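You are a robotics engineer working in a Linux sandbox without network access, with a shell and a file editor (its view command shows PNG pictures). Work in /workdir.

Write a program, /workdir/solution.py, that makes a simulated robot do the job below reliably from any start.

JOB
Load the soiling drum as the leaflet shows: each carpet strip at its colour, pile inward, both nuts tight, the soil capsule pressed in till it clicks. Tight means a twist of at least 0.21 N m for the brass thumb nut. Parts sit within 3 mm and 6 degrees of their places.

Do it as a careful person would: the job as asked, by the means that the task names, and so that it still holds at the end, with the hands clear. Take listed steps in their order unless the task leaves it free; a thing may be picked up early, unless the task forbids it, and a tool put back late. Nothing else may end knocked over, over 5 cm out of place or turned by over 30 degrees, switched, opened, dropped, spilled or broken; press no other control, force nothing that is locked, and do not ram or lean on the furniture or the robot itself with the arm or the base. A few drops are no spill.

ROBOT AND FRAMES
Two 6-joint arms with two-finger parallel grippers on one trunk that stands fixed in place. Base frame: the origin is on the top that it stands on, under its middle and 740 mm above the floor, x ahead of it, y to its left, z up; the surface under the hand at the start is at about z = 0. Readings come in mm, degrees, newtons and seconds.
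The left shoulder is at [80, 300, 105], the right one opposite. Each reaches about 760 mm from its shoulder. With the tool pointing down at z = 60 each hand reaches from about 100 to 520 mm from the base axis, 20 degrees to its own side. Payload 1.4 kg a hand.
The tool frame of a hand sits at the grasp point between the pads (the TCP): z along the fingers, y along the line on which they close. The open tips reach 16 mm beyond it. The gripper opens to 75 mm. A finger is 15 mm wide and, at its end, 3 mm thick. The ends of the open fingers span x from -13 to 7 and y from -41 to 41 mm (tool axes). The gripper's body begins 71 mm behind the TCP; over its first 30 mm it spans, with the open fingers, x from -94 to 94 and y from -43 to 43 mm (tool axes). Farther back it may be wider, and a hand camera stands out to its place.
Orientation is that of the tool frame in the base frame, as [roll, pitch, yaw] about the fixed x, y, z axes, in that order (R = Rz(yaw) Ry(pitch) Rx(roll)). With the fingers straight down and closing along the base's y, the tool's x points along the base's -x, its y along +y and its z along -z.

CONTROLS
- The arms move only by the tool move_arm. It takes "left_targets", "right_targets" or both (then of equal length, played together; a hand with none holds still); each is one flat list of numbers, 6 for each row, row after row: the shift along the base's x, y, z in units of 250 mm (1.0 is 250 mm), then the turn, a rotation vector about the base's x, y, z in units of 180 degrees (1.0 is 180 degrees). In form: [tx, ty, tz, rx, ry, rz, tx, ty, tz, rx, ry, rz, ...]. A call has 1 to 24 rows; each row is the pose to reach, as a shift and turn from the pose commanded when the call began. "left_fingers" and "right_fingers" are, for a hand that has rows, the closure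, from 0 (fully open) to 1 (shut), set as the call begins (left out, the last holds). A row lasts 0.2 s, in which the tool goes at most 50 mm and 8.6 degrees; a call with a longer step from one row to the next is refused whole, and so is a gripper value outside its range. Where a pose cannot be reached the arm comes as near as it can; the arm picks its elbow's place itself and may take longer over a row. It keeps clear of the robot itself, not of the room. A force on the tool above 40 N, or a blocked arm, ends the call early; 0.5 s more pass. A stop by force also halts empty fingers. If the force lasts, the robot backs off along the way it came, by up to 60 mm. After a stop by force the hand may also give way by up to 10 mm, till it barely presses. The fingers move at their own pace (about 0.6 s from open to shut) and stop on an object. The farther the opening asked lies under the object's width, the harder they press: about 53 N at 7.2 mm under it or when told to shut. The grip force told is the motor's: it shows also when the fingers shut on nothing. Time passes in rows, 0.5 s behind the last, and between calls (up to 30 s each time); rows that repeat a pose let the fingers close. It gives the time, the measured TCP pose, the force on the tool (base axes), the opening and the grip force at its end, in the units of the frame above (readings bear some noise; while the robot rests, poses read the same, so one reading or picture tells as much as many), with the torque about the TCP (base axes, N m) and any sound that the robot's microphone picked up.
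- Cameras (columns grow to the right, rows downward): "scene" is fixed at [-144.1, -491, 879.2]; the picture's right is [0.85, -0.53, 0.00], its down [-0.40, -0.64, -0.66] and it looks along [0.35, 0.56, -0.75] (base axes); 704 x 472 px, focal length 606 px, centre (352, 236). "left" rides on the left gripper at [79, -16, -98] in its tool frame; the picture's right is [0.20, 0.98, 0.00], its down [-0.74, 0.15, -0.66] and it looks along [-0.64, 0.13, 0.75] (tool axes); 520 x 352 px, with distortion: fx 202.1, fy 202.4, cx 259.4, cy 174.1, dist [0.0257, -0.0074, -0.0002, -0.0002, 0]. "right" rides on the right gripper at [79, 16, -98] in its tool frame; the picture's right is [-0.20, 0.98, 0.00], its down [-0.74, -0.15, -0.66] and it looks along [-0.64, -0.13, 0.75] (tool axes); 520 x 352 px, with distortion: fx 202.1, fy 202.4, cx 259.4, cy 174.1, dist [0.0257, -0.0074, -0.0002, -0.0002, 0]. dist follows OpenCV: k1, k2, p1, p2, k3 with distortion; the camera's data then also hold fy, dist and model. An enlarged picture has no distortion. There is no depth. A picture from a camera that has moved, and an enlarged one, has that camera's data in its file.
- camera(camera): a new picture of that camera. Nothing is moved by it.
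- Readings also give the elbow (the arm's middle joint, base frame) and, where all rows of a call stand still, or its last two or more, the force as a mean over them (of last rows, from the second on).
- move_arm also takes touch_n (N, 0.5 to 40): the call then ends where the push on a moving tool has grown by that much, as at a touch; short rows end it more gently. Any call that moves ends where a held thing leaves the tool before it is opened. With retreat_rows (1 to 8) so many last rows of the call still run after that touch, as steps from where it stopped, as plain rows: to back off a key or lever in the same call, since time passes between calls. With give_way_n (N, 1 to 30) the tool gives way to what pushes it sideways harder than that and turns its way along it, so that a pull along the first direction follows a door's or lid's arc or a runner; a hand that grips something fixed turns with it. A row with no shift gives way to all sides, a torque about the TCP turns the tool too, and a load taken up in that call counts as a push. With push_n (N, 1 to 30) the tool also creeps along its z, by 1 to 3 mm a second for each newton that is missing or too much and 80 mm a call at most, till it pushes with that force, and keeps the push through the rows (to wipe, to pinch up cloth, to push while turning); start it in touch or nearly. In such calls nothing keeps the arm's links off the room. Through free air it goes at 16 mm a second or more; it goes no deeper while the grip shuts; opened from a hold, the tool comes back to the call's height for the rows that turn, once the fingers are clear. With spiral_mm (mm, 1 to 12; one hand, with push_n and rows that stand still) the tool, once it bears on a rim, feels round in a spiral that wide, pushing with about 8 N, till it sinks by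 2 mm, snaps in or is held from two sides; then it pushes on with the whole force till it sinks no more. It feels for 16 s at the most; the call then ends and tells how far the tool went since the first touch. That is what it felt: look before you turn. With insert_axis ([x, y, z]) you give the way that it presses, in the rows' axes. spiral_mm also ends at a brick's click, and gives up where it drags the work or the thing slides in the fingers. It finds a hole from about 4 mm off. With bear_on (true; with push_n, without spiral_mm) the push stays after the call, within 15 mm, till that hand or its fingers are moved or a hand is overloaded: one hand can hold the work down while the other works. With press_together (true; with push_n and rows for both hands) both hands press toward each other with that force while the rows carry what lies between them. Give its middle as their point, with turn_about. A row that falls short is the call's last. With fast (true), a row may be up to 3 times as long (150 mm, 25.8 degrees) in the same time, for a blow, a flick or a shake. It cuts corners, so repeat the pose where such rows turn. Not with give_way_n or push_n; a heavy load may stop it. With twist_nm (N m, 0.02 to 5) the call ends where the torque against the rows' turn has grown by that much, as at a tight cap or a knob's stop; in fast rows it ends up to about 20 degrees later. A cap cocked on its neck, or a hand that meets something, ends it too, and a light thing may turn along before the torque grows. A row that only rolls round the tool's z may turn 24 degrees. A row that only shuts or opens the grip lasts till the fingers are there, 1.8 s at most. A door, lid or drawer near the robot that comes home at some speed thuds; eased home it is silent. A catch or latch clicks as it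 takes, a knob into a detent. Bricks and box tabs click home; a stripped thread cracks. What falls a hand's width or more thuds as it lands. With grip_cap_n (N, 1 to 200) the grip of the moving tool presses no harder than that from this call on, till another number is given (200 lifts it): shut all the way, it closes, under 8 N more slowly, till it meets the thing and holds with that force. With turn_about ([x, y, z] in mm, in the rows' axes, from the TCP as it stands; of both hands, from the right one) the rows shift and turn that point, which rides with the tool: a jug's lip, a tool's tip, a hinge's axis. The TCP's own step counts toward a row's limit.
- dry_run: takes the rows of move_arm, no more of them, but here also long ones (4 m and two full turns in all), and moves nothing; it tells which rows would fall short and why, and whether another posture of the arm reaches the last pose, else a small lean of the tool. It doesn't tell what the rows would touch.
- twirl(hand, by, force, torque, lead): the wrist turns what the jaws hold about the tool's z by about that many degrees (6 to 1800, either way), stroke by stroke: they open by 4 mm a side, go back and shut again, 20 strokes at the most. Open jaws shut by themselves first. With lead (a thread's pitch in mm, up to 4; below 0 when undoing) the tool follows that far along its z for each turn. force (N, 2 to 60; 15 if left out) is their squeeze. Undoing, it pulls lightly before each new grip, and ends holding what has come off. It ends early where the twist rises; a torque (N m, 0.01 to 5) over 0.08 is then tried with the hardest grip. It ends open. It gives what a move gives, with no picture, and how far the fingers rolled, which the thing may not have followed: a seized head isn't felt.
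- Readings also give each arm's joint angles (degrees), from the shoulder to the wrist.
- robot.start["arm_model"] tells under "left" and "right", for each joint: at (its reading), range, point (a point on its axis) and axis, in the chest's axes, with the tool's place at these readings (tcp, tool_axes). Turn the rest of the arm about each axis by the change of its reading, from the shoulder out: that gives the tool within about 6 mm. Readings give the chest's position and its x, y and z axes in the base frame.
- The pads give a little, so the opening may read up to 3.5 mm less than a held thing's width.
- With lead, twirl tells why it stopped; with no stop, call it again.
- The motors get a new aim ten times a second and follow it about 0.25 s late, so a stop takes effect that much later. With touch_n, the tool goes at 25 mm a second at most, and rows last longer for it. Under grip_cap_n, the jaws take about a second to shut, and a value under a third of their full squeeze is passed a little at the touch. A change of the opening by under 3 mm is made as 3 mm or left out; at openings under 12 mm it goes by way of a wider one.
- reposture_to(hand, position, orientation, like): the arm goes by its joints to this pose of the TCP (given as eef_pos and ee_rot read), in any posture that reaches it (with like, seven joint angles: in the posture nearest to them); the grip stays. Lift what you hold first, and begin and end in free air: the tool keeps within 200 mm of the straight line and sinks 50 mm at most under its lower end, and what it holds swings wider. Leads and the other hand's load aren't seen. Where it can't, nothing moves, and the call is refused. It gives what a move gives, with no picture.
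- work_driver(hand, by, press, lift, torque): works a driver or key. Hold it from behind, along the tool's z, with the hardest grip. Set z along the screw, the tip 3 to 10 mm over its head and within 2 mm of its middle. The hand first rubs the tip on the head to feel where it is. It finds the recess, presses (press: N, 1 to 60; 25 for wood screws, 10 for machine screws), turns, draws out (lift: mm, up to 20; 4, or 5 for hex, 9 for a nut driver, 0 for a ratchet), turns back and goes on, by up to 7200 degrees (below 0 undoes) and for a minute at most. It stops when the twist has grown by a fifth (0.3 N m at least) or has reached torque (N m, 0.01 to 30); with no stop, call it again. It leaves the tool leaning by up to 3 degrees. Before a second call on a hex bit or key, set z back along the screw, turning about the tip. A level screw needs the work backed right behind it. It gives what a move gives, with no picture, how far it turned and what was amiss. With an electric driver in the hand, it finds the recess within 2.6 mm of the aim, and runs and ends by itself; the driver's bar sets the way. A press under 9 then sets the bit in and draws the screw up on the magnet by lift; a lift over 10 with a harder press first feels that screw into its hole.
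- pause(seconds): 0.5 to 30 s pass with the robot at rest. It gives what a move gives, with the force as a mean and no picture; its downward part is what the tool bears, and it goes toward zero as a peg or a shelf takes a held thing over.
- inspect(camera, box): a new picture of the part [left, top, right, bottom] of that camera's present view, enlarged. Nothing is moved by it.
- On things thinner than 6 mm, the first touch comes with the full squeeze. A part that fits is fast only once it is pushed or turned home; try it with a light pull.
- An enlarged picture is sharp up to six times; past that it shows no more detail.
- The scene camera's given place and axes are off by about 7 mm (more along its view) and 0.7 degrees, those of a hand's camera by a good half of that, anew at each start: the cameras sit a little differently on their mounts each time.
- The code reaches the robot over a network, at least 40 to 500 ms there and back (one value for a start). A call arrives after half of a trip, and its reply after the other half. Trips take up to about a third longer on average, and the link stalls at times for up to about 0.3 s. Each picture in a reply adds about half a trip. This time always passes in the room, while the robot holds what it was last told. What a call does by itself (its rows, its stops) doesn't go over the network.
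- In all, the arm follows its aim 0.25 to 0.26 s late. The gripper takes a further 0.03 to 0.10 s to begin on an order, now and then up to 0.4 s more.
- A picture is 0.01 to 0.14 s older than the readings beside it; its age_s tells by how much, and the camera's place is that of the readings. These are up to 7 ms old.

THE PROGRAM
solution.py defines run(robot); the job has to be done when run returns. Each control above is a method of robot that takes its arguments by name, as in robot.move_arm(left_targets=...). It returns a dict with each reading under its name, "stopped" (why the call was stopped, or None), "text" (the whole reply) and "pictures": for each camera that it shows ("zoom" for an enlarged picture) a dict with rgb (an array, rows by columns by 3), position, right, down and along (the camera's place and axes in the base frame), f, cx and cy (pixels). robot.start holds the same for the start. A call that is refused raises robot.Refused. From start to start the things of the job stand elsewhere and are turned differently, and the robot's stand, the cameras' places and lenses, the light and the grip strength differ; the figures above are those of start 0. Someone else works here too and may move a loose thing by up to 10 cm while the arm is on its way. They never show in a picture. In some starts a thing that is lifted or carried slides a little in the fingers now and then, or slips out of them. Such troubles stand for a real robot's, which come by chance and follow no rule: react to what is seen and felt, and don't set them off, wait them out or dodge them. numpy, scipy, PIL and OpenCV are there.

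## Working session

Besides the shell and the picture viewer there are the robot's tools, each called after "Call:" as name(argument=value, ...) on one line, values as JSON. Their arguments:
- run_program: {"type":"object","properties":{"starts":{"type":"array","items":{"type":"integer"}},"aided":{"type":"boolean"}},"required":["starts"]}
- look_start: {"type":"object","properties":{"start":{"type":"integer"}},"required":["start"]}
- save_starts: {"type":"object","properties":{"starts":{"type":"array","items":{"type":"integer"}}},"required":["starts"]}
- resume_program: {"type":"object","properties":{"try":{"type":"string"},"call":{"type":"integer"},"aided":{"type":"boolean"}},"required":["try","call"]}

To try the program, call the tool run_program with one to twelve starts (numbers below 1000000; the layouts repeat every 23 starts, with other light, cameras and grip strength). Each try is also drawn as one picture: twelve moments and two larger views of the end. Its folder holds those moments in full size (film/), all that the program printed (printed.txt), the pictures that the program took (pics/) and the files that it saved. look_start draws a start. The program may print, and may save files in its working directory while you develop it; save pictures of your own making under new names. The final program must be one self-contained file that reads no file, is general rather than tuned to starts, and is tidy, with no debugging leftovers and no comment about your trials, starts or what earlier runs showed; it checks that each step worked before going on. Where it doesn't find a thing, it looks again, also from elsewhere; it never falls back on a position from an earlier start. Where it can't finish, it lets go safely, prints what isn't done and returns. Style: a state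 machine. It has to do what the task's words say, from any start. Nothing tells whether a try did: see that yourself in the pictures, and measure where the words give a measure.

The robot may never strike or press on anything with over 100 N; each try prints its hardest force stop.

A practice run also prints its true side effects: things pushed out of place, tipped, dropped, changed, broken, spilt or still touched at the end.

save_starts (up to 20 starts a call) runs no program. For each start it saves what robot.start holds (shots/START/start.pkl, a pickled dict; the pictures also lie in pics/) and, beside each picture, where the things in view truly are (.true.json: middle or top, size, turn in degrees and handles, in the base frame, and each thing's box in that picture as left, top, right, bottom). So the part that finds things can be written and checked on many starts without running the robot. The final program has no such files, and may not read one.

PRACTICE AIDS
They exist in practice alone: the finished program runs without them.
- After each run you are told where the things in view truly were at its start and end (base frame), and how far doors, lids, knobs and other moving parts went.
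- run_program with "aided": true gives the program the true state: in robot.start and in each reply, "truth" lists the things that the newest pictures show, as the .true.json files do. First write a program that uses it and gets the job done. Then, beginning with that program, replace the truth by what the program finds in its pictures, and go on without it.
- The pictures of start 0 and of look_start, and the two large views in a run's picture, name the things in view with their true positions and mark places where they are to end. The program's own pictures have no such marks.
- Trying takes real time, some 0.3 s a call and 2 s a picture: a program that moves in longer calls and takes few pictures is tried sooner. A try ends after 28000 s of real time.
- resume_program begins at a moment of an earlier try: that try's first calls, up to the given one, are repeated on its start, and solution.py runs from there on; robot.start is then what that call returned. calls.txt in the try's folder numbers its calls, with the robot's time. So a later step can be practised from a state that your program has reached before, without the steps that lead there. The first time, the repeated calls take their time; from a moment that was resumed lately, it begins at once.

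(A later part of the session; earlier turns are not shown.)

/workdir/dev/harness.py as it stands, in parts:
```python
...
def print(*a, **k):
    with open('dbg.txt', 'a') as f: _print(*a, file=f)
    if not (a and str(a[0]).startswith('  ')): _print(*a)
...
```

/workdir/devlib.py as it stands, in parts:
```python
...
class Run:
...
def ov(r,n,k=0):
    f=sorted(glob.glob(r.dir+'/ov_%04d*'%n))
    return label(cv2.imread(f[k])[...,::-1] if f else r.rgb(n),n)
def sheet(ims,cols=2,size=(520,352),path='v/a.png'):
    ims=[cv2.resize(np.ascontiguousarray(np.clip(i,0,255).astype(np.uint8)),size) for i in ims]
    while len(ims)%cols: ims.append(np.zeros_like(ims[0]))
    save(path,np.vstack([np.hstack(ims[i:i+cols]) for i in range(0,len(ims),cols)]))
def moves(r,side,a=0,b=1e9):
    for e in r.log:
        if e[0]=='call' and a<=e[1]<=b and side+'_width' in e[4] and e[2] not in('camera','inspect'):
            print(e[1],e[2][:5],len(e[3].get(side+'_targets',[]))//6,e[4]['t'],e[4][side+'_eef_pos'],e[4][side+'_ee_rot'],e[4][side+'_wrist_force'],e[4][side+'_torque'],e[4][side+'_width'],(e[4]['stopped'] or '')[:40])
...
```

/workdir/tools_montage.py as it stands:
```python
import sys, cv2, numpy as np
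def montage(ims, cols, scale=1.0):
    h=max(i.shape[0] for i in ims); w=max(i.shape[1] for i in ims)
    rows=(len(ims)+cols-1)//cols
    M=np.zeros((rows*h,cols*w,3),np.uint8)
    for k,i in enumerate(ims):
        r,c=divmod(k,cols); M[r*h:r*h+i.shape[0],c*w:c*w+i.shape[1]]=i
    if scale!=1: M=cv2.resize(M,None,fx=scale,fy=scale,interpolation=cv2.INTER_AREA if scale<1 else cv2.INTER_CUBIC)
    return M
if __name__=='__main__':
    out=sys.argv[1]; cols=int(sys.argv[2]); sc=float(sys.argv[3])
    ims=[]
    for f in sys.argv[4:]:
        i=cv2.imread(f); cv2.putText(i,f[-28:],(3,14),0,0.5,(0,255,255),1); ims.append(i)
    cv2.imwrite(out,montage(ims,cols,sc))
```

```bash
cd /workdir && cat devlib.py | head -80; ls runs | tail -12; cat runs/058_start420/printed.txt | head -40
```

```text
import glob, pickle, sys, os
def source(parts=None):
    return '\n\n'.join(open(f).read() for f in sorted(glob.glob('/workdir/src/[0-9]*.py')))
exec(compile(source(),'core','exec'),globals())
np.set_printoptions(precision=2,suppress=True,linewidth=170)
from tools_montage import montage
def save(path,rgb): cv2.imwrite(path,np.ascontiguousarray(np.clip(rgb,0,255).astype(np.uint8)[...,::-1]))
def draw(view,outline=None,sc=2,col=(0,255,0),im=None,gain=1,pts=None):
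    if im is None: im=cv2.resize(np.clip(view.image*gain,0,255).astype(np.uint8),None,fx=sc,fy=sc,interpolation=cv2.INTER_CUBIC)
    P=outline[:,:3] if outline is not None else pts
    if P is not None:
      for u in view.project(P):
        if np.abs(u).max()<2000: cv2.circle(im,tuple(np.round(((u+.5)*sc-.5)*16).astype(int)),14,col,-1,cv2.LINE_AA,4)
    return im
def show(view,shape,T,**k): return draw(view,placed(T,shape(apply(inv(T),view.eye))),**k)
class Run:
    def __init__(s,name):
        s.dir=glob.glob('/workdir/runs/'+name+'*')[0]; s.log=pickle.load(open(s.dir+'/log.pkl','rb'))
        s.meta={e[1]:e for e in s.log if e[0]=='view'}
        files=sorted(f for f in glob.glob(s.dir+'/pics/*.png') if not os.path.basename(f).startswith('000'))
        ns=[e[1] for e in s.log if e[0]=='call' and e[2] in('camera','inspect')]
        s.files=dict(zip(ns[::-1],files[::-1]))
    def rgb(s,n): return cv2.imread(s.files[n])[...,::-1]
    def view(s,n):
        v=s._view(n); v.n=n; return v
    def _view(s,n):
        e=s.meta[n]; return View(dict(e[3],rgb=s.rgb(n)),e[2])
    def reply(s,n): return [e for e in s.log if e[0]=='call' and e[1]<=n and 'left_width' in e[4]][-1][4]
def dbg(*a): print(*a)
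def P6(T): return np.r_[T[:3, 3], turn_of(T)]
def label(im,t):
    im=np.ascontiguousarray(im); cv2.putText(im,str(t),(3,14),0,0.5,(255,255,0),1); return im
def ov(r,n,k=0):
    f=sorted(glob.glob(r.dir+'/ov_%04d*'%n))
    return label(cv2.imread(f[k])[...,::-1] if f else r.rgb(n),n)
def sheet(ims,cols=2,size=(520,352),path='v/a.png'):
    ims=[cv2.resize(np.ascontiguousarray(np.clip(i,0,255).astype(np.uint8)),size) for i in ims]
    while len(ims)%cols: ims.append(np.zeros_like(ims[0]))
    save(path,np.vstack([np.hstack(ims[i:i+cols]) for i in range(0,len(ims),cols)]))
def moves(r,side,a=0,b=1e9):
    for e in r.log:
        if e[0]=='call' and a<=e[1]<=b and side+'_width' in e[4] and e[2] not in('camera','inspect'):
            print(e[1],e[2][:5],len(e[3].get(side+'_targets',[]))//6,e[4]['t'],e[4][side+'_eef_pos'],e[4][side+'_ee_rot'],e[4][side+'_wrist_force'],e[4][side+'_torque'],e[4][side+'_width'],(e[4]['stopped'] or '')[:40])
def fitdims(vs,mk,p0,T,reach=(4,2,1,.6,.4),spread=(10,10,.1,.3,.3,30),each=True,prior=.05):
    """each view gets its own xy shift; dims are shared"""
    p=np.array(p0,float); n=len(p); Ts=[T]*len(vs) if not isinstance(T,list) else list(T)
    for r in reach:
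        for it in range(2):
            D=[]
            for i,v in enumerate(vs):
                f=Fit([(v,mk(p))],Ts[i],spread,(r,),contrast=5); Ts[i]=f.T
                eye=apply(inv(f.T),v.eye)
                D.append((eye,)+v.edges(placed(f.T,mk(p)(eye)),max(1.5,r*v.scale(f.T[:3,3])),5)+(f.share,))
            def res(q):
                return np.concatenate([((v.project(apply(Ts[i]@at(*q[n+2*i:n+2*i+2]),mk(q[:n])(d[0])[d[2],:3]))-d[3][d[2]])*d[4][d[2]]).sum(1) for i,(v,d) in enumerate(zip(vs,D))]+[(q[:n]-p0)*prior])
            q=least_squares(res,np.r_[p,np.zeros(2*len(vs))],loss='cauchy',f_scale=1).x; p=q[:n]; Ts=[Ts[i]@at(*q[n+2*i:n+2*i+2]) for i in range(len(vs))]
    print(p,[round(d[5],2) for d in D]); [print('   ',P6(t)) for t in Ts]
    return [show(v,mk(p),t,sc=1) for v,t in zip(vs,Ts)]
def fits(r,n): return [e for e in r.log if e[0]=='fit' and n in e[2]]
class UPk(pickle.Unpickler):
    def persistent_load(s,i): return None if i=='robot' else globals()[i[2:]]
def load(r,pat,k=0):
    f=sorted(glob.glob(r.dir+'/state_'+pat))[k]; return UPk(open(f,'rb')).load()[0]
057_start204
057_start205
057_start206
057_start207
057_start208
057_start209
058_start401
058_start419
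058_start420
058_start428
058_start431
058_start432
DROP thumb nut 1 105 after 0
thumb nut 1, place: dropped
DROP thumb nut 1 73 after 2
thumb nut 1, place: dropped
DROP thumb nut 1 68 after 2
thumb nut 1, place: dropped
DROP thumb nut 1 25 after 2
thumb nut 1, place: dropped
DONE thumb nut 1 after 2
DROP soil capsule 107 after 0
soil capsule, place: dropped
soil capsule, draw_out: a place is out of the left arm's reach
soil capsule, recover: a place is out of the left arm's reach
soil capsule, recover: a place is out of the left arm's reach
soil capsule, recover: a place is out of the left arm's reach
GIVEN UP soil capsule after 7
Traceback (most recent call last):
  File "solution.py", line 2508, in run
    main(job)
    ~~~~^^^^^
  File "solution.py", line 2537, in main
    if job.part.in_hand(): job.part.put_back()
                           ~~~~~~~~~~~~~~~~~^^
  File "solution.py", line 1283, in put_back
    arm.travel(arm.raised(self.picked_at, self.carry_z))
               ~~~~~~~~~~^^^^^^^^^^^^^^^^^^^^^^^^^^^^^^
  File "solution.py", line 814, in raised
    return self.eased(at(z=z - T[2, 3]) @ T)
           ~~~~~~~~~~^^^^^^^^^^^^^^^^^^^^^^^
  File "solution.py", line 811, in eased
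    raise OutOfReach("a place is out of the %s arm's reach" % self.side)
<run_path>.OutOfReach: a place is out of the left arm's reach

real 456 s cpu 40 s calls 258 robot 380 s
```

```bash
cd /workdir && grep -v "stopped\|every row\|would fall\|stops so far" runs/058_start420/dbg.txt | tail -32; ls runs/058_start420/state* | tail -12
```

```text
  [227 338s] TRUTH [('brass t', [104.0, 48.0, 10.0], -102, 0), ('brass t', [235.0, -37.0, 10.0], -101, 0), ('soil ca', [199.0, -137.0, 12.0], 102, 83)]
  [227 338s] == draw_out soil capsule
  [236 348s] place [147.65 174.38  56.61]
  [241 358s] fit soil capsule [ 217.69 -132.22   17.9   -14.38   80.53   16.83] [-2.54  1.94 -0.43] 78 0.99
  [243 360s] fit soil capsule [ 219.48 -131.12   18.04  -14.54   80.91   16.77] [0.16 0.41 2.05] 50 0.74
  [249 367s] take soil capsule 25.4 [ 0.35  0.34 -0.57  0.01  0.03  0.26]
soil capsule, draw_out: a place is out of the left arm's reach
  [252 372s] == recover soil capsule
soil capsule, recover: a place is out of the left arm's reach
  [254 375s] == recover soil capsule
soil capsule, recover: a place is out of the left arm's reach
  [256 378s] == recover soil capsule
soil capsule, recover: a place is out of the left arm's reach
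GIVEN UP soil capsule after 7
Traceback (most recent call last):
  File "solution.py", line 2508, in run
    main(job)
    ~~~~^^^^^
  File "solution.py", line 2537, in main
    if job.part.in_hand(): job.part.put_back()
                           ~~~~~~~~~~~~~~~~~^^
  File "solution.py", line 1283, in put_back
    arm.travel(arm.raised(self.picked_at, self.carry_z))
               ~~~~~~~~~~^^^^^^^^^^^^^^^^^^^^^^^^^^^^^^
  File "solution.py", line 814, in raised
    return self.eased(at(z=z - T[2, 3]) @ T)
           ~~~~~~~~~~^^^^^^^^^^^^^^^^^^^^^^^
  File "solution.py", line 811, in eased
    raise OutOfReach("a place is out of the %s arm's reach" % self.side)
<run_path>.OutOfReach: a place is out of the left arm's reach

real 456 s cpu 40 s calls 258 robot 380 s
runs/058_start420/state_0140_find.pkl
runs/058_start420/state_0150_pick.pkl
runs/058_start420/state_0167_find.pkl
runs/058_start420/state_0175_pick.pkl
runs/058_start420/state_0189_recover.pkl
runs/058_start420/state_0192_find.pkl
runs/058_start420/state_0197_draw_out.pkl
runs/058_start420/state_0221_find.pkl
runs/058_start420/state_0227_draw_out.pkl
runs/058_start420/state_0252_recover.pkl
runs/058_start420/state_0254_recover.pkl
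runs/058_start420/state_0256_recover.pkl
```

```bash
cd /workdir && cat runs/058_start428/printed.txt; grep -v "every row\|would fall\|stops so far" runs/058_start428/dbg.txt | tail -100 | cut -c1-200
```

```text
DROP thumb nut 1 53 after 0
thumb nut 1, place: dropped
DROP thumb nut 1 83 after 2
thumb nut 1, place: dropped
thumb nut 1, draw_out: it slipped out of the hand
thumb nut 1, check: it is not in its place
DROP thumb nut 1 74 after 4
thumb nut 1, place: dropped
DROP thumb nut 1 40 after 3
thumb nut 1, place: dropped
DONE thumb nut 1 after 2
DROP soil capsule 51 after 0
soil capsule, place: dropped
DROP soil capsule 56 after 2
soil capsule, place: dropped
soil capsule, draw_out: the fingers met something
soil capsule, draw_out: the fingers met something
DONE soil capsule after 6
real 842 s cpu 57 s calls 455 robot 758 s
  [251 425s] fit soil capsule [231.75 448.47  64.88   0.04   0.01   0.37] [-0.98 -2.12  0.88] 53 0.98
  [252 425s] grasp left False [229.84 446.98  64.58] 37.75657903141734 14.0
  [252 425s] TRUTH [('brass t', [200.0, -117.0, 10.0], 71, 0), ('brass t', [281.0, -112.0, 15.0], -132, 103), ('soil ca', [240.0, 440.0, 34.0], -90, 0)]
  [252 425s] == pick soil capsule
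  [256 434s] ways 0.94 {84: 0, 90: 0, 180: 0}
  [256 434s] fit soil capsule [234.42 449.95  65.42   0.1    0.06   0.09] [2.68 1.46 0.54] 51 0.94
  [258 436s] ways 0.98 {84: 0, 90: 0, 180: 0}
  [258 436s] fit soil capsule [234.4  449.73  66.32   0.26   0.09   1.45] [-0.03 -0.22  0.9 ] 53 0.98
  [262 443s] take soil capsule 25.6 [ 0.42  0.29 -0.11 -0.16 -0.05  0.01]
DROP soil capsule 51 after 0
soil capsule, place: dropped
  [267 451s] == recover soil capsule
  [270 456s] == find soil capsule
  [274 459s] ways 0.96 {84: np.float64(0.32), 90: np.float64(0.3), 180: np.float64(0.15)}
  [274 459s] fit soil capsule [233.11 449.51  64.81   0.12   0.08   0.22] [-1.19 -1.22  0.81] 52 0.96
  [275 459s] grasp left False [232.19 447.27  64.51] 67.7550560035025 14.0
  [275 459s] TRUTH [('brass t', [200.0, -117.0, 10.0], 71, 0), ('brass t', [281.0, -112.0, 15.0], -132, 103), ('soil ca', [240.0, 441.0, 34.0], -103, 0)]
  [275 459s] == pick soil capsule
  [279 468s] ways 1.0 {84: 0, 90: 0, 180: 0}
  [279 468s] fit soil capsule [233.46 451.46  65.34   0.02   0.07  -0.01] [0.35 1.95 0.52] 54 1.0
  [281 470s] ways 0.98 {84: 0, 90: 0, 180: 0}
  [281 470s] fit soil capsule [234.06 451.01  66.     0.21   0.15   3.97] [ 0.6  -0.45  0.67] 53 0.98
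  [284 475s] take soil capsule 25.6 [-0.59 -0.24  0.14 -0.03 -0.08  0.12]
DROP soil capsule 56 after 2
soil capsule, place: dropped
  [289 483s] == recover soil capsule
  [292 488s] == find soil capsule
  [300 498s] ways 0.15 {84: np.float64(0.78), 90: np.float64(0.55), 180: np.float64(0.15)}
  [300 498s] fit soil capsule [195.12 384.81  14.57 -35.14  78.08  39.35] [ 20.57  21.68 -49.43] 87 0.78
  [301 498s] grasp left True [192.04 381.33  20.72] 48.437732137059044 35.99999999999997
  [301 498s] TRUTH [('brass t', [200.0, -117.0, 10.0], 71, 0), ('brass t', [281.0, -112.0, 15.0], -132, 103), ('soil ca', [182.0, 353.0, 12.0], -46, 83)]
  [301 498s] == draw_out soil capsule
  [305 504s] place [ 96.18 129.45  56.08]
  [310 514s] fit soil capsule [194.33 383.55  15.6  -35.11  78.42  39.14] [-1.2  -0.24 -1.34] 67 0.7
  [312 516s] fit soil capsule [193.78 382.35  15.86 -34.46  77.25  39.3 ] [-0.39 -0.39 -1.23] 70 0.75
   [315] stopped: stopped in row 4 (left hand): the force on the tool changed by as much as was asked; the commanded pose now lies on the row's line, as far along as the tool got
   [315] stopped in row 4 (left hand): the force on the tool changed by as much as was asked; the commanded pose now lies on the row's line, as far along as the tool got
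   [316] stopped: stopped in row 6 (left hand): the force on the tool changed by as much as was asked; the commanded pose now lies on the row's line, as far along as the tool got
   [316] stopped in row 6 (left hand): the force on the tool changed by as much as was asked; the commanded pose now lies on the row's line, as far along as the tool got
   [317] stopped: stopped in row 4 (left hand): the force on the tool changed by as much as was asked; the commanded pose now lies on the row's line, as far along as the tool got
   [317] stopped in row 4 (left hand): the force on the tool changed by as much as was asked; the commanded pose now lies on the row's line, as far along as the tool got
   [318] stopped: stopped in row 4 (left hand): the force on the tool changed by as much as was asked; the commanded pose now lies on the row's line, as far along as the tool got
   [318] stopped in row 4 (left hand): the force on the tool changed by as much as was asked; the commanded pose now lies on the row's line, as far along as the tool got
   [319] stopped: stopped in row 4 (left hand): the force on the tool changed by as much as was asked; the commanded pose now lies on the row's line, as far along as the tool got
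   [319] stopped in row 4 (left hand): the force on the tool changed by as much as was asked; the commanded pose now lies on the row's line, as far along as the tool got
soil capsule, draw_out: the fingers met something
  [319 527s] == recover soil capsule
  [321 530s] == find soil capsule
  [326 537s] ways 0.28 {84: np.float64(0.96), 90: np.float64(0.74), 180: np.float64(0.16)}
  [326 537s] fit soil capsule [196.32 384.42  15.11 -35.    78.88  38.74] [ 15.72  11.12 -48.89] 26 0.96
  [327 537s] grasp left True [192.1  379.76  22.32] 47.861135021581674 24.0
  [327 537s] TRUTH [('brass t', [200.0, -117.0, 10.0], 71, 0), ('brass t', [281.0, -112.0, 15.0], -132, 103), ('soil ca', [182.0, 353.0, 12.0], -46, 83)]
  [327 537s] == draw_out soil capsule
  [330 543s] place [103.05 122.78  22.27]
  [335 554s] fit soil capsule [192.73 382.16  15.18 -35.01  78.29  39.12] [-0.48  1.14 -4.05] 49 0.53
  [337 556s] fit soil capsule [194.17 383.29  16.51 -36.07  80.4   38.71] [-1.12 -0.32  1.94] 85 0.77
   [340] stopped: stopped in row 4 (left hand): the force on the tool changed by as much as was asked; the commanded pose now lies on the row's line, as far along as the tool got
   [340] stopped in row 4 (left hand): the force on the tool changed by as much as was asked; the commanded pose now lies on the row's line, as far along as the tool got
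   [341] stopped: stopped in row 3 (left hand): the force on the tool changed by as much as was asked; the commanded pose now lies on the row's line, as far along as the tool got
   [341] stopped in row 3 (left hand): the force on the tool changed by as much as was asked; the commanded pose now lies on the row's line, as far along as the tool got
   [342] stopped: stopped in row 4 (left hand): the force on the tool changed by as much as was asked; the commanded pose now lies on the row's line, as far along as the tool got
   [342] stopped in row 4 (left hand): the force on the tool changed by as much as was asked; the commanded pose now lies on the row's line, as far along as the tool got
   [343] stopped: stopped in row 3 (left hand): the force on the tool changed by as much as was asked; the commanded pose now lies on the row's line, as far along as the tool got
   [343] stopped in row 3 (left hand): the force on the tool changed by as much as was asked; the commanded pose now lies on the row's line, as far along as the tool got
soil capsule, draw_out: the fingers met something
  [343 565s] == recover soil capsule
  [345 567s] == find soil capsule
  [350 573s] ways 0.32 {84: np.float64(0.93), 90: np.float64(0.75), 180: np.float64(0.16)}
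  [350 573s] fit soil capsule [196.53 384.09  15.03 -35.06  79.03  38.7 ] [ 16.48  11.57 -48.97] 25 0.93
  [351 573s] grasp left True [191.11 378.1   22.85] 47.854574349794056 11.999999999999972
  [351 573s] TRUTH [('brass t', [200.0, -117.0, 10.0], 71, 0), ('brass t', [281.0, -112.0, 15.0], -132, 103), ('soil ca', [182.0, 353.0, 12.0], -46, 83)]
  [351 573s] == draw_out soil capsule
  [354 580s] place [102.54 124.5   22.82]
  [359 590s] fit soil capsule [194.45 383.66  15.61 -35.22  78.83  38.97] [-0.75  1.26 -1.65] 86 0.78
  [361 592s] fit soil capsule [195.34 385.09  13.82 -35.43  78.92  39.1 ] [1.95 0.29 1.48] 61 0.55
  [364 598s] take soil capsule 25.6 [ 0.55 -0.33 -0.32  0.08  0.08 -0.07]
  [372 617s] == find soil capsule
  [379 625s] ways 0.17 {84: np.float64(0.74), 90: np.float64(0.66), 180: np.float64(0.21)}
  [379 625s] fit soil capsule [107.04 119.16  15.55  52.63  71.41 -58.69] [ 11.38 -24.1  -44.45] 66 0.74
  [381 631s] grasp right True [105.73 123.36  21.56] 107.21476742533454 38.0
  [381 631s] TRUTH [('brass t', [200.0, -117.0, 10.0], 71, 0), ('brass t', [281.0, -112.0, 15.0], -132, 103), ('soil ca', [103.0, 140.0, 12.0], -168, 83)]
  [381 631s] == draw_out soil capsule
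  [384 635s] place [196.47 -10.42  56.28]
  [388 643s] fit soil capsule [108.94 125.07  15.43  51.76  71.1  -58.38] [-0.44  3.56 -5.06] 69 0.85
  [390 645s] fit soil capsule [110.79 124.35  16.04  51.47  69.46 -59.65] [-0.46  1.54  1.31] 63 0.93
  [396 654s] take soil capsule 25.6 [-0.15 -0.94 -2.21 -0.19 -0.18 -0.32]
  [404 672s] == find soil capsule
  [433 715s] ways 1.0 {84: np.float64(0.3), 90: np.float64(0.3), 180: np.float64(0.16)}
  [433 715s] fit soil capsule [200.34 -12.11  59.95   0.06  -0.01  -0.  ] [ 1.63  2.07 -0.05] 54 1.0
  [436 721s] grasp left False [198.34 -10.74  59.65] -34.523423704281626 14.0
  [436 721s] TRUTH [('brass t', [200.0, -117.0, 10.0], 71, 0), ('brass t', [281.0, -112.0, 15.0], -132, 103), ('soil ca', [202.0, -19.0, 30.0], -155, 0)]
  [436 721s] == pick soil capsule
  [440 729s] ways 1.0 {84: 0, 90: 0, 180: 0}
  [440 729s] fit soil capsule [202.19 -11.13  60.35  -0.08  -0.03  -0.  ] [1.85 0.98 0.4 ] 54 1.0
  [442 731s] ways 1.0 {84: 0, 90: 0, 180: 0}
  [442 731s] fit soil capsule [202.18 -11.81  60.4   -0.22  -0.15  -0.01] [-0.01 -0.68  0.05] 54 1.0
  [445 736s] take soil capsule 25.6 [-0.31  0.55  0.35 -0.43  0.06 -0.11]
DONE soil capsule after 6
  [453 752s] == stop 
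real 842 s cpu 57 s calls 455 robot 758 s
```

```bash
cd /workdir && python3 -c "
from devlib import *
r=Run('058_start428')
moves(r,'left',311,320); moves(r,'left',336,344); moves(r,'left',360,366)
sheet([ov(r,310),ov(r,312),ov(r,335),ov(r,337)],2)
print(sorted(glob.glob(r.dir+'/pics/31[4-9]*'))[:10])
"
```

```text
311 move_ 3 516.0 [199.9, 370.5, 55.5] [178.4, -38.5, -130.8] [-0.5, 0.3, 4.3] [0.32, -0.21, 0.02] 45.8 
313 move_ 2 517.6 [199.7, 370.3, 52.3] [177.8, -36.9, -130.4] [3.1, 3.2, 12.1] [1.01, -0.47, -0.02] 45.8 
314 move_ 2 518.8 [199.4, 370.9, 51.8] [177.4, -36.9, -130.2] [2.3, 2.7, 18.4] [1.42, -0.72, -0.14] 45.8 
315 move_ 7 520.5 [196.4, 370.8, 55.0] [175.9, -37.7, -129.6] [0.4, 1.1, 1.2] [0.03, 0.06, -0.03] 45.8 stopped in row 4 (left hand): the force 
316 move_ 7 522.4 [195.1, 370.1, 41.2] [176.7, -37.9, -130.0] [0.5, 0.0, 0.6] [0.0, 0.04, -0.02] 45.8 stopped in row 6 (left hand): the force 
317 move_ 5 524.0 [195.6, 369.9, 41.5] [177.6, -37.6, -130.6] [1.7, 0.2, 0.3] [0.01, 0.02, 0.04] 45.8 stopped in row 4 (left hand): the force 
318 move_ 5 525.8 [195.3, 368.5, 40.5] [178.5, -37.2, -131.1] [1.1, 1.5, -0.5] [-0.03, -0.03, -0.01] 45.8 stopped in row 4 (left hand): the force 
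319 move_ 5 527.4 [194.1, 368.2, 42.1] [179.0, -37.7, -131.3] [0.0, -0.9, 0.5] [0.04, -0.02, -0.01] 45.8 stopped in row 4 (left hand): the force 
320 pause 0 528.8 [195.6, 368.6, 40.4] [179.4, -37.0, -131.2] [-0.2, -0.2, -1.7] [0.0, 0.05, -0.03] 45.8 
336 move_ 3 555.5 [197.7, 365.6, 51.0] [179.3, -25.7, -131.1] [-0.7, -0.5, 0.3] [-0.02, 0.0, -0.05] 45.8 
338 move_ 2 557.2 [197.3, 365.6, 41.8] [178.9, -28.2, -131.1] [-2.3, -1.0, -0.2] [0.0, -0.02, 0.01] 45.8 
339 move_ 2 558.4 [198.8, 368.1, 43.1] [179.0, -27.9, -130.9] [-0.2, -1.4, -0.8] [0.03, -0.02, 0.02] 45.8 
340 move_ 5 560.1 [198.3, 367.1, 41.1] [178.9, -28.3, -131.0] [-0.3, 0.3, -0.1] [0.0, 0.05, 0.0] 45.8 stopped in row 4 (left hand): the force 
341 move_ 4 561.6 [197.6, 367.3, 41.5] [178.8, -28.4, -130.8] [-0.2, -0.2, 0.9] [0.02, 0.05, 0.01] 45.8 stopped in row 3 (left hand): the force 
342 move_ 4 563.1 [197.1, 366.6, 42.1] [178.7, -28.5, -130.9] [0.6, -0.4, 0.1] [0.02, 0.03, 0.04] 45.8 stopped in row 4 (left hand): the force 
343 move_ 4 564.6 [196.9, 366.9, 41.8] [178.7, -28.5, -130.8] [0.0, 1.2, 0.4] [-0.03, 0.06, -0.01] 45.8 stopped in row 3 (left hand): the force 
344 pause 0 565.9 [198.3, 368.1, 39.7] [179.1, -27.8, -131.0] [1.2, 1.0, 0.8] [-0.02, 0.04, 0.02] 45.8 
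360 move_ 3 592.4 [196.5, 365.3, 49.8] [179.4, -14.5, -131.3] [-1.1, 0.2, 0.2] [-0.02, 0.01, -0.01] 45.8 
362 move_ 2 594.0 [197.5, 366.4, 38.9] [179.3, -14.5, -131.3] [0.5, -0.6, 0.5] [-0.04, -0.03, 0.0] 45.8 
363 move_ 5 595.9 [197.9, 366.3, 23.6] [179.1, -14.1, -131.3] [-0.6, 1.0, 0.4] [-0.01, 0.02, 0.01] 45.8 
364 move_ 5 597.9 [197.6, 366.2, 23.1] [179.2, -14.4, -131.4] [0.5, 0.6, 1.3] [0.02, 0.03, 0.05] 25.6 
365 move_ 2 599.1 [197.8, 366.0, 37.9] [178.8, -14.5, -131.3] [0.1, 0.4, -0.5] [-0.01, -0.01, 0.0] 25.6 
366 move_ 4 600.7 [198.6, 366.5, 78.6] [178.8, -14.5, -131.3] [-0.5, 0.1, -0.4] [0.03, -0.02, -0.03] 25.6 
['/workdir/runs/058_start428/pics/315_left.json', '/workdir/runs/058_start428/pics/315_left.png', '/workdir/runs/058_start428/pics/316_zoom.json', '/workdir/runs/058_start428/pics/316_zoom.png']
```

View /workdir/v/a.png

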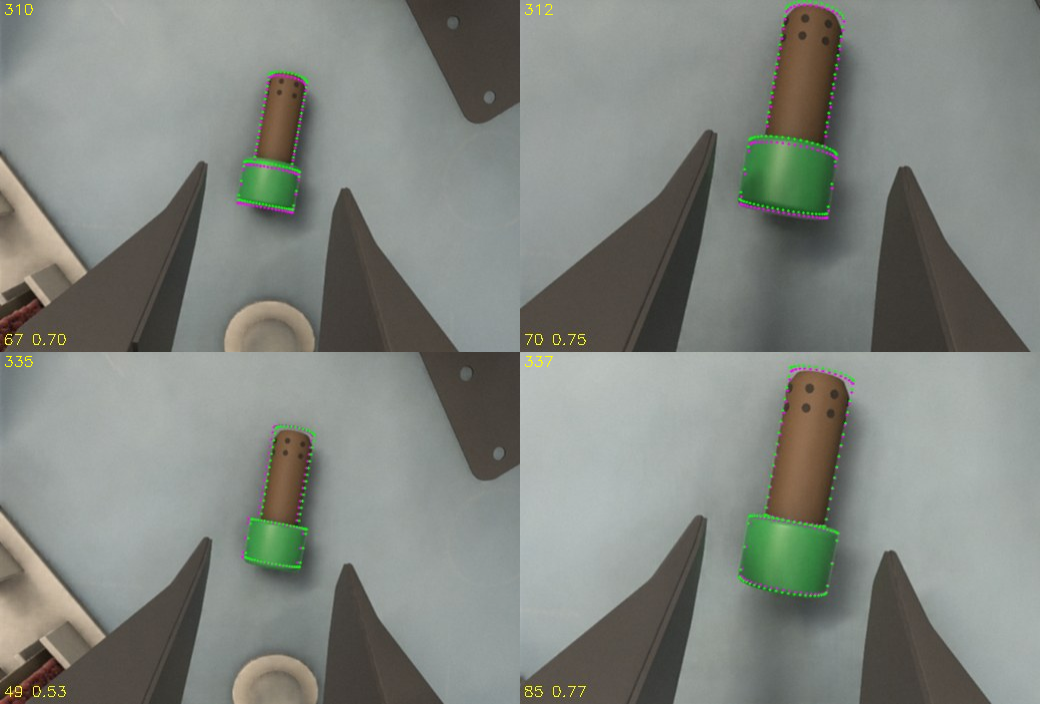

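```bash
cd /workdir && cat runs/058_start401/printed.txt; grep -v "every row\|would fall\|stops so far\|ways" runs/058_start401/dbg.txt | awk -F'[][ ]+' '$2>=165 && $2<=215' | cut -c1-220; python3 -c "
from devlib import *
r=Run('058_start401')
moves(r,'left',192,210)
ns=[n for n in sorted(r.meta) if 185<n<215]; print(ns)
sheet([ov(r,n) for n in ns[:6]],3,(420,284))
"
```

```text
DROP thumb nut 1 48 after 0
thumb nut 1, place: dropped
DROP thumb nut 1 82 after 2
thumb nut 1, place: dropped
DROP thumb nut 1 60 after 2
thumb nut 1, place: dropped
DROP thumb nut 1 101 after 2
thumb nut 1, place: dropped
DONE thumb nut 1 after 2
DROP soil capsule 37 after 0
soil capsule, place: dropped
DROP soil capsule 51 after 2
soil capsule, place: dropped
DONE soil capsule after 2
real 422 s cpu 28 s calls 236 robot 396 s
  [168 286s] fit soil capsule [225.69 425.04  65.13   0.01  -0.08   3.9 ] [-0.55 -2.25  1.13] 50 0.93
  [169 286s] grasp left False [223.96 423.35  64.83] 44.17249012218736 14.0
  [169 286s] TRUTH [('brass t', [43.0, -46.0, 10.0], 169, 180), ('brass t', [206.0, -116.0, 10.0], -94, 0), ('soil ca', [240.0, 440.0, 34.0], -90, 0)]
  [169 286s] == pick soil capsule
  [173 296s] fit soil capsule [225.69 429.15  65.7    0.04   0.06  -1.  ] [0.28 4.1  0.57] 51 0.94
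  [175 298s] fit soil capsule [224.74 428.59  66.26   0.07   0.03   6.59] [-0.94 -0.57  0.55] 39 0.72
  [178 304s] take soil capsule 25.5 [-1.32 -0.69 -0.65 -0.03  0.11  0.29]
  [183 312s] == recover soil capsule
  [186 317s] == find soil capsule
  [190 321s] fit soil capsule [228.48 429.44  65.46  -0.01   0.03   1.99] [-1.11 -1.7   1.46] 52 0.96
  [191 321s] grasp left False [226.75 427.74  65.16] 44.48335802523171 14.0
  [191 321s] TRUTH [('brass t', [43.0, -46.0, 10.0], 169, 180), ('brass t', [206.0, -116.0, 10.0], -94, 0), ('soil ca', [241.0, 440.0, 34.0], -142, 0)]
  [191 321s] == pick soil capsule
  [195 329s] fit soil capsule [226.28 428.86  65.72   0.     0.05  -3.2 ] [-2.22 -0.5   0.26] 50 0.93
  [197 331s] fit soil capsule [225.46 427.58  66.37   0.14   0.08  -9.43] [-0.75 -1.33  0.65] 44 0.81
  [202 340s] take soil capsule 27.8 [-0.52  0.4  -1.51  0.24  0.26 -0.16]
   [204] stopped: stopped in row 3 (left hand): the force on the tool passed its limit at 45 N (the readings are from after the stop); the commanded pose is now the measured one
   [204] stopped in row 3 (left hand): the force on the tool passed its limit at 45 N (the readings are from after the stop); the commanded pose is now the measured one
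  [207 348s] == recover soil capsule
  [210 353s] == find soil capsule
  [214 357s] fit soil capsule [227.5  430.17  65.36  -0.     0.05   2.53] [-0.95 -1.59  1.36] 54 1.0
  [215 357s] grasp left False [226.86 427.84  65.06] 74.79344252874063 14.0
  [215 357s] TRUTH [('brass t', [43.0, -46.0, 10.0], 169, 180), ('brass t', [206.0, -116.0, 10.0], -94, 0), ('soil ca', [240.0, 440.0, 34.0], -146, 0)]
  [215 357s] == pick soil capsule
192 move_ 3 325.5 [242.6, 452.5, 161.9] [-179.4, 16.2, -136.0] [1.4, 0.3, 0.7] [-0.01, 0.01, 0.02] 75.0 
193 move_ 5 327.6 [242.3, 452.8, 161.8] [-179.4, 16.2, -135.9] [0.9, 0.5, -0.8] [0.0, 0.04, 0.0] 46.0 
194 move_ 4 329.2 [242.0, 455.4, 121.5] [-179.5, 16.2, -135.9] [-0.3, -0.1, -0.2] [0.01, 0.04, 0.02] 46.0 
196 move_ 3 331.3 [239.6, 455.1, 90.8] [-179.6, 16.8, -140.7] [0.2, 0.4, -0.2] [0.03, 0.0, 0.02] 46.0 
198 move_ 3 333.4 [239.4, 453.6, 82.8] [-179.8, 16.8, -146.8] [-0.2, -0.7, 0.1] [-0.02, 0.03, -0.02] 46.0 
199 move_ 5 335.3 [239.6, 452.1, 67.5] [-179.7, 16.0, -147.4] [-0.5, -0.2, -0.6] [0.0, 0.01, 0.0] 46.0 
200 move_ 2 336.5 [239.4, 452.2, 65.2] [-179.9, 16.3, -147.5] [0.3, 0.4, 0.5] [-0.03, 0.0, 0.01] 46.0 
201 move_ 2 337.8 [239.4, 452.2, 65.2] [-179.9, 16.2, -147.5] [0.3, -0.7, 0.7] [-0.03, 0.01, 0.0] 46.0 
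202 move_ 5 339.9 [238.9, 453.1, 64.9] [179.7, 16.3, -147.6] [-1.9, 2.3, 1.4] [-0.33, -0.22, -0.13] 27.8 
203 move_ 2 341.1 [238.6, 452.8, 65.6] [-180.0, 15.0, -147.6] [1.2, 1.0, -15.4] [0.18, -0.08, 0.05] 27.8 
204 move_ 4 342.6 [238.8, 454.5, 66.8] [-179.9, 14.6, -148.0] [0.1, 1.0, 0.7] [-0.02, -0.02, 0.01] 25.5 stopped in row 3 (left hand): the force 
205 move_ 4 344.3 [237.5, 453.8, 115.6] [-179.7, 13.8, -147.4] [-0.2, -0.5, 0.0] [0.04, -0.02, -0.03] 25.2 
206 move_ 4 345.9 [242.5, 446.3, 157.1] [-179.4, 14.6, -147.4] [0.3, 0.0, -0.3] [0.04, -0.02, -0.01] 36.2 
207 move_ 5 348.0 [242.3, 446.4, 157.1] [-179.4, 14.6, -147.4] [-0.1, -0.3, 0.1] [0.01, 0.01, 0.01] 0.0 
208 pause 0 349.3 [242.3, 446.4, 157.1] [-179.4, 14.6, -147.4] [-0.3, 0.2, 0.7] [0.04, -0.02, 0.0] 0.0 
209 move_ 5 351.4 [242.3, 446.5, 157.1] [-179.4, 14.6, -147.4] [0.3, -0.4, -1.2] [0.0, 0.01, -0.03] 8.0 
210 move_ 3 352.9 [242.1, 445.8, 186.4] [-179.4, 14.6, -147.4] [-0.6, 0.5, -0.3] [0.02, -0.04, 0.02] 8.0 
[189, 190, 195, 197, 213, 214]
```

View /workdir/v/a.png

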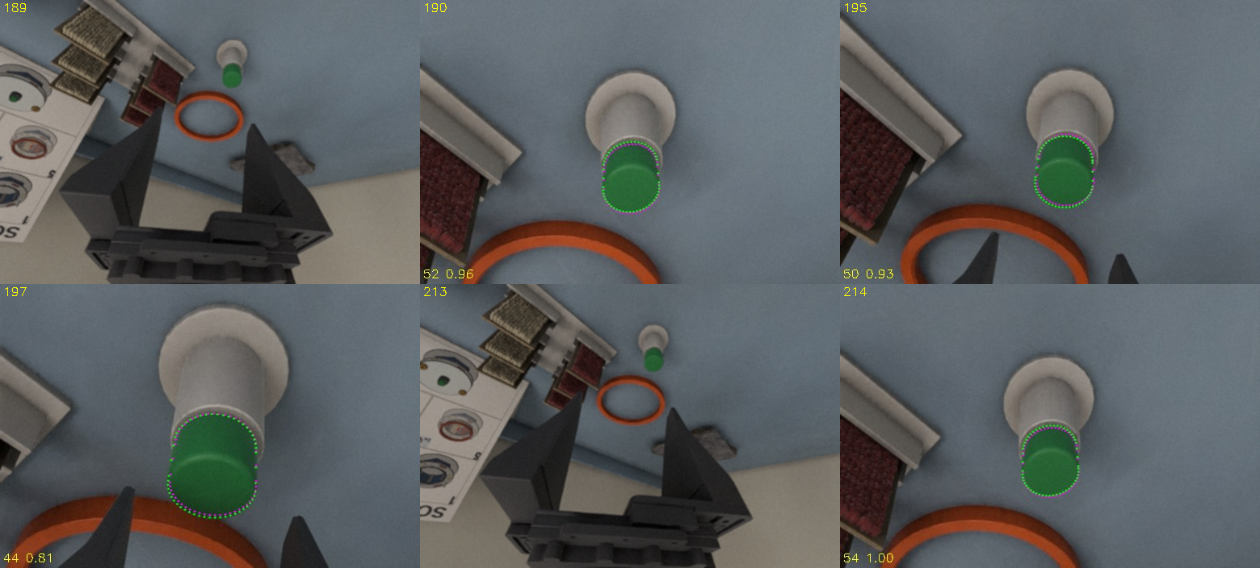

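```bash
cd /workdir && grep -n "HEAD_HEIGHT\b.*=\|HOLDER_Z.*=\|NUT_R.*=" src/30_things.py; grep -n "class Capsule" -A32 src_055/56_fasten.py | sed -n 1,36p; grep -h "take soil" runs/0[3-5]*/dbg.txt | awk '{print $6}' | sort | uniq -c; grep -h "take soil" runs/05[67]*/dbg.txt | cut -c1-90; grep -h "take thumb" runs/0[3-5]*/dbg.txt | awk '{print $7}' | sort | uniq -c | tr '\n' ' '
```

```text
12:NUT_R, HUB_R, KNURL_Z, NUT_HEIGHT = 14.0, 8.2, 7.8, 20.0
13:HEAD_R, HEAD_HEIGHT, SHANK_R, CAPSULE_LENGTH, HOLDER_Z = 13.15, 20.0, 8.9, 60.0, 64.0
207:    return np.vstack([cylinder(eye, NUT_R, KNURL_Z, NUT_HEIGHT - 0.2, YELLOW, 60, sides=3), *holes])
220:    return cylinder(eye, HEAD_R, 1.4 - HEAD_HEIGHT, -0.8, GREEN, 48, sides=3)
224:    shank = cylinder(eye, SHANK_R, 1.5 - CAPSULE_LENGTH, -HEAD_HEIGHT, ANY, 24, sides=10)
149:class Capsule(LoosePart):
150-    name = "soil capsule"
151-    widths = (21, 29)
152-    stands_alone = False
153-    carry_z = 215.0
154-    shape = staticmethod(head_shape)
155-    size = 22.0
156-    level = HOLDER_Z
157-    opening = 46.0
158-    MOUTH_Z = LID_Z + 34
159-    HOME_Z = MOUTH_Z + HEAD_HEIGHT
160-    MOST_FORCE = 28.0
161-
162-    def __init__(self, bench):
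163-        super().__init__(bench, bench.left)
164-        self.bore = None
165-        self.top = None
166-
167-    def spots(self, view):
168-        return middles(blobs(view, colour_mask(view, "green", 0.4, 25), HOLDER_Z - HEAD_HEIGHT / 2, 300, 1300))
169-
170-    def grasps(self):
171-        middle = apply(self.lying, -UP * HEAD_HEIGHT / 2)
172-        for lean, roll in grid((14, 22, 30), (0, 30, -30, 60, -60)):
173-            yield self.arm, pinch(middle, self.arm.azimuth(middle) + roll, lean, 10)
174-
175-    def pick(self):
176-        super().pick()
177-        self.arm.lift(40)
178-
179-    def measure(self):
180-        """See how the capsule sits in the fingers."""
181-        guess = self.carried
      1 25.2
      3 25.3
     22 25.4
     27 25.5
     24 25.6
      8 25.7
      1 27.8
  [568 882s] take soil capsule 25.6 [ 0.04  0.39 -1.25  0.1   0.24  0.03]
  [625 981s] take soil capsule 25.4 [-0.25 -0.05 -0.75 -0.01 -0.07  0.12]
  [564 892s] take soil capsule 25.6 [ 0.07 -0.8  -0.74  0.08  0.03 -0.04]
  [613 1167s] take soil capsule 25.5 [ 0.06  0.16  0.08 -0.05 -0.41  0.04]
  [570 874s] take soil capsule 25.5 [-0.71 -0.21 -1.38 -0.    0.08  0.18]
  [563 898s] take soil capsule 25.5 [-0.5   0.2  -0.82  0.22 -0.04  0.19]
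  [591 1048s] take soil capsule 25.7 [-1.25 -0.35  0.12  0.26  0.06  0.15]
  [604 1038s] take soil capsule 25.6 [-1.33 -0.11 -0.84 -0.01  0.21  0.07]
  [607 1036s] take soil capsule 25.4 [ 0.27  0.98 -0.51  0.25 -0.09  0.13]
  [589 1001s] take soil capsule 25.6 [-0.02  0.24 -0.32  0.03  0.07  0.06]
  [577 937s] take soil capsule 25.4 [ 0.03  0.63 -0.62  0.23  0.18  0.46]
  [566 940s] take soil capsule 25.6 [-1.19  0.61  0.15  0.12  0.13  0.06]
  [599 1074s] take soil capsule 25.4 [-0.1  -0.31 -0.85 -0.03  0.35  0.03]
  [673 1121s] take soil capsule 25.4 [ 0.3   0.3  -0.4   0.24 -0.01  0.18]
  [597 936s] take soil capsule 25.6 [-0.22 -0.75 -0.38  0.08 -0.    0.18]
  [616 918s] take soil capsule 25.3 [ 0.48  1.14 -0.09  0.01 -0.03 -0.11]
  [585 1040s] take soil capsule 25.5 [-0.2   0.12  0.03  0.02 -0.01  0.11]
  [600 1054s] take soil capsule 25.6 [ 0.19 -0.08  0.03  0.08 -0.11 -0.09]
  [586 1094s] take soil capsule 25.4 [-0.03  0.89 -0.4   0.25  0.18  0.14]
  [631 971s] take soil capsule 25.6 [-0.83 -0.87 -0.97  0.05  0.04  0.15]
  [573 954s] take soil capsule 25.6 [ 0.19  0.33 -0.15 -0.04  0.15  0.1 ]
  [568 965s] take soil capsule 25.4 [-0.21 -0.69 -1.4  -0.14  0.09  0.18]
  [573 881s] take soil capsule 25.4 [ 0.09 -0.84 -0.87 -0.05 -0.14 -0.25]
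      1 24.8       5 25.1      29 25.2      19 25.3      19 25.4       5 25.6       4 25.9       3 26.0       6 26.1       8 26.2       4 26.3       4 26.4      11 26.5      26 26.6      13 26.7      15 26.8      13 26.9       3 27.0       2 27.1 
```

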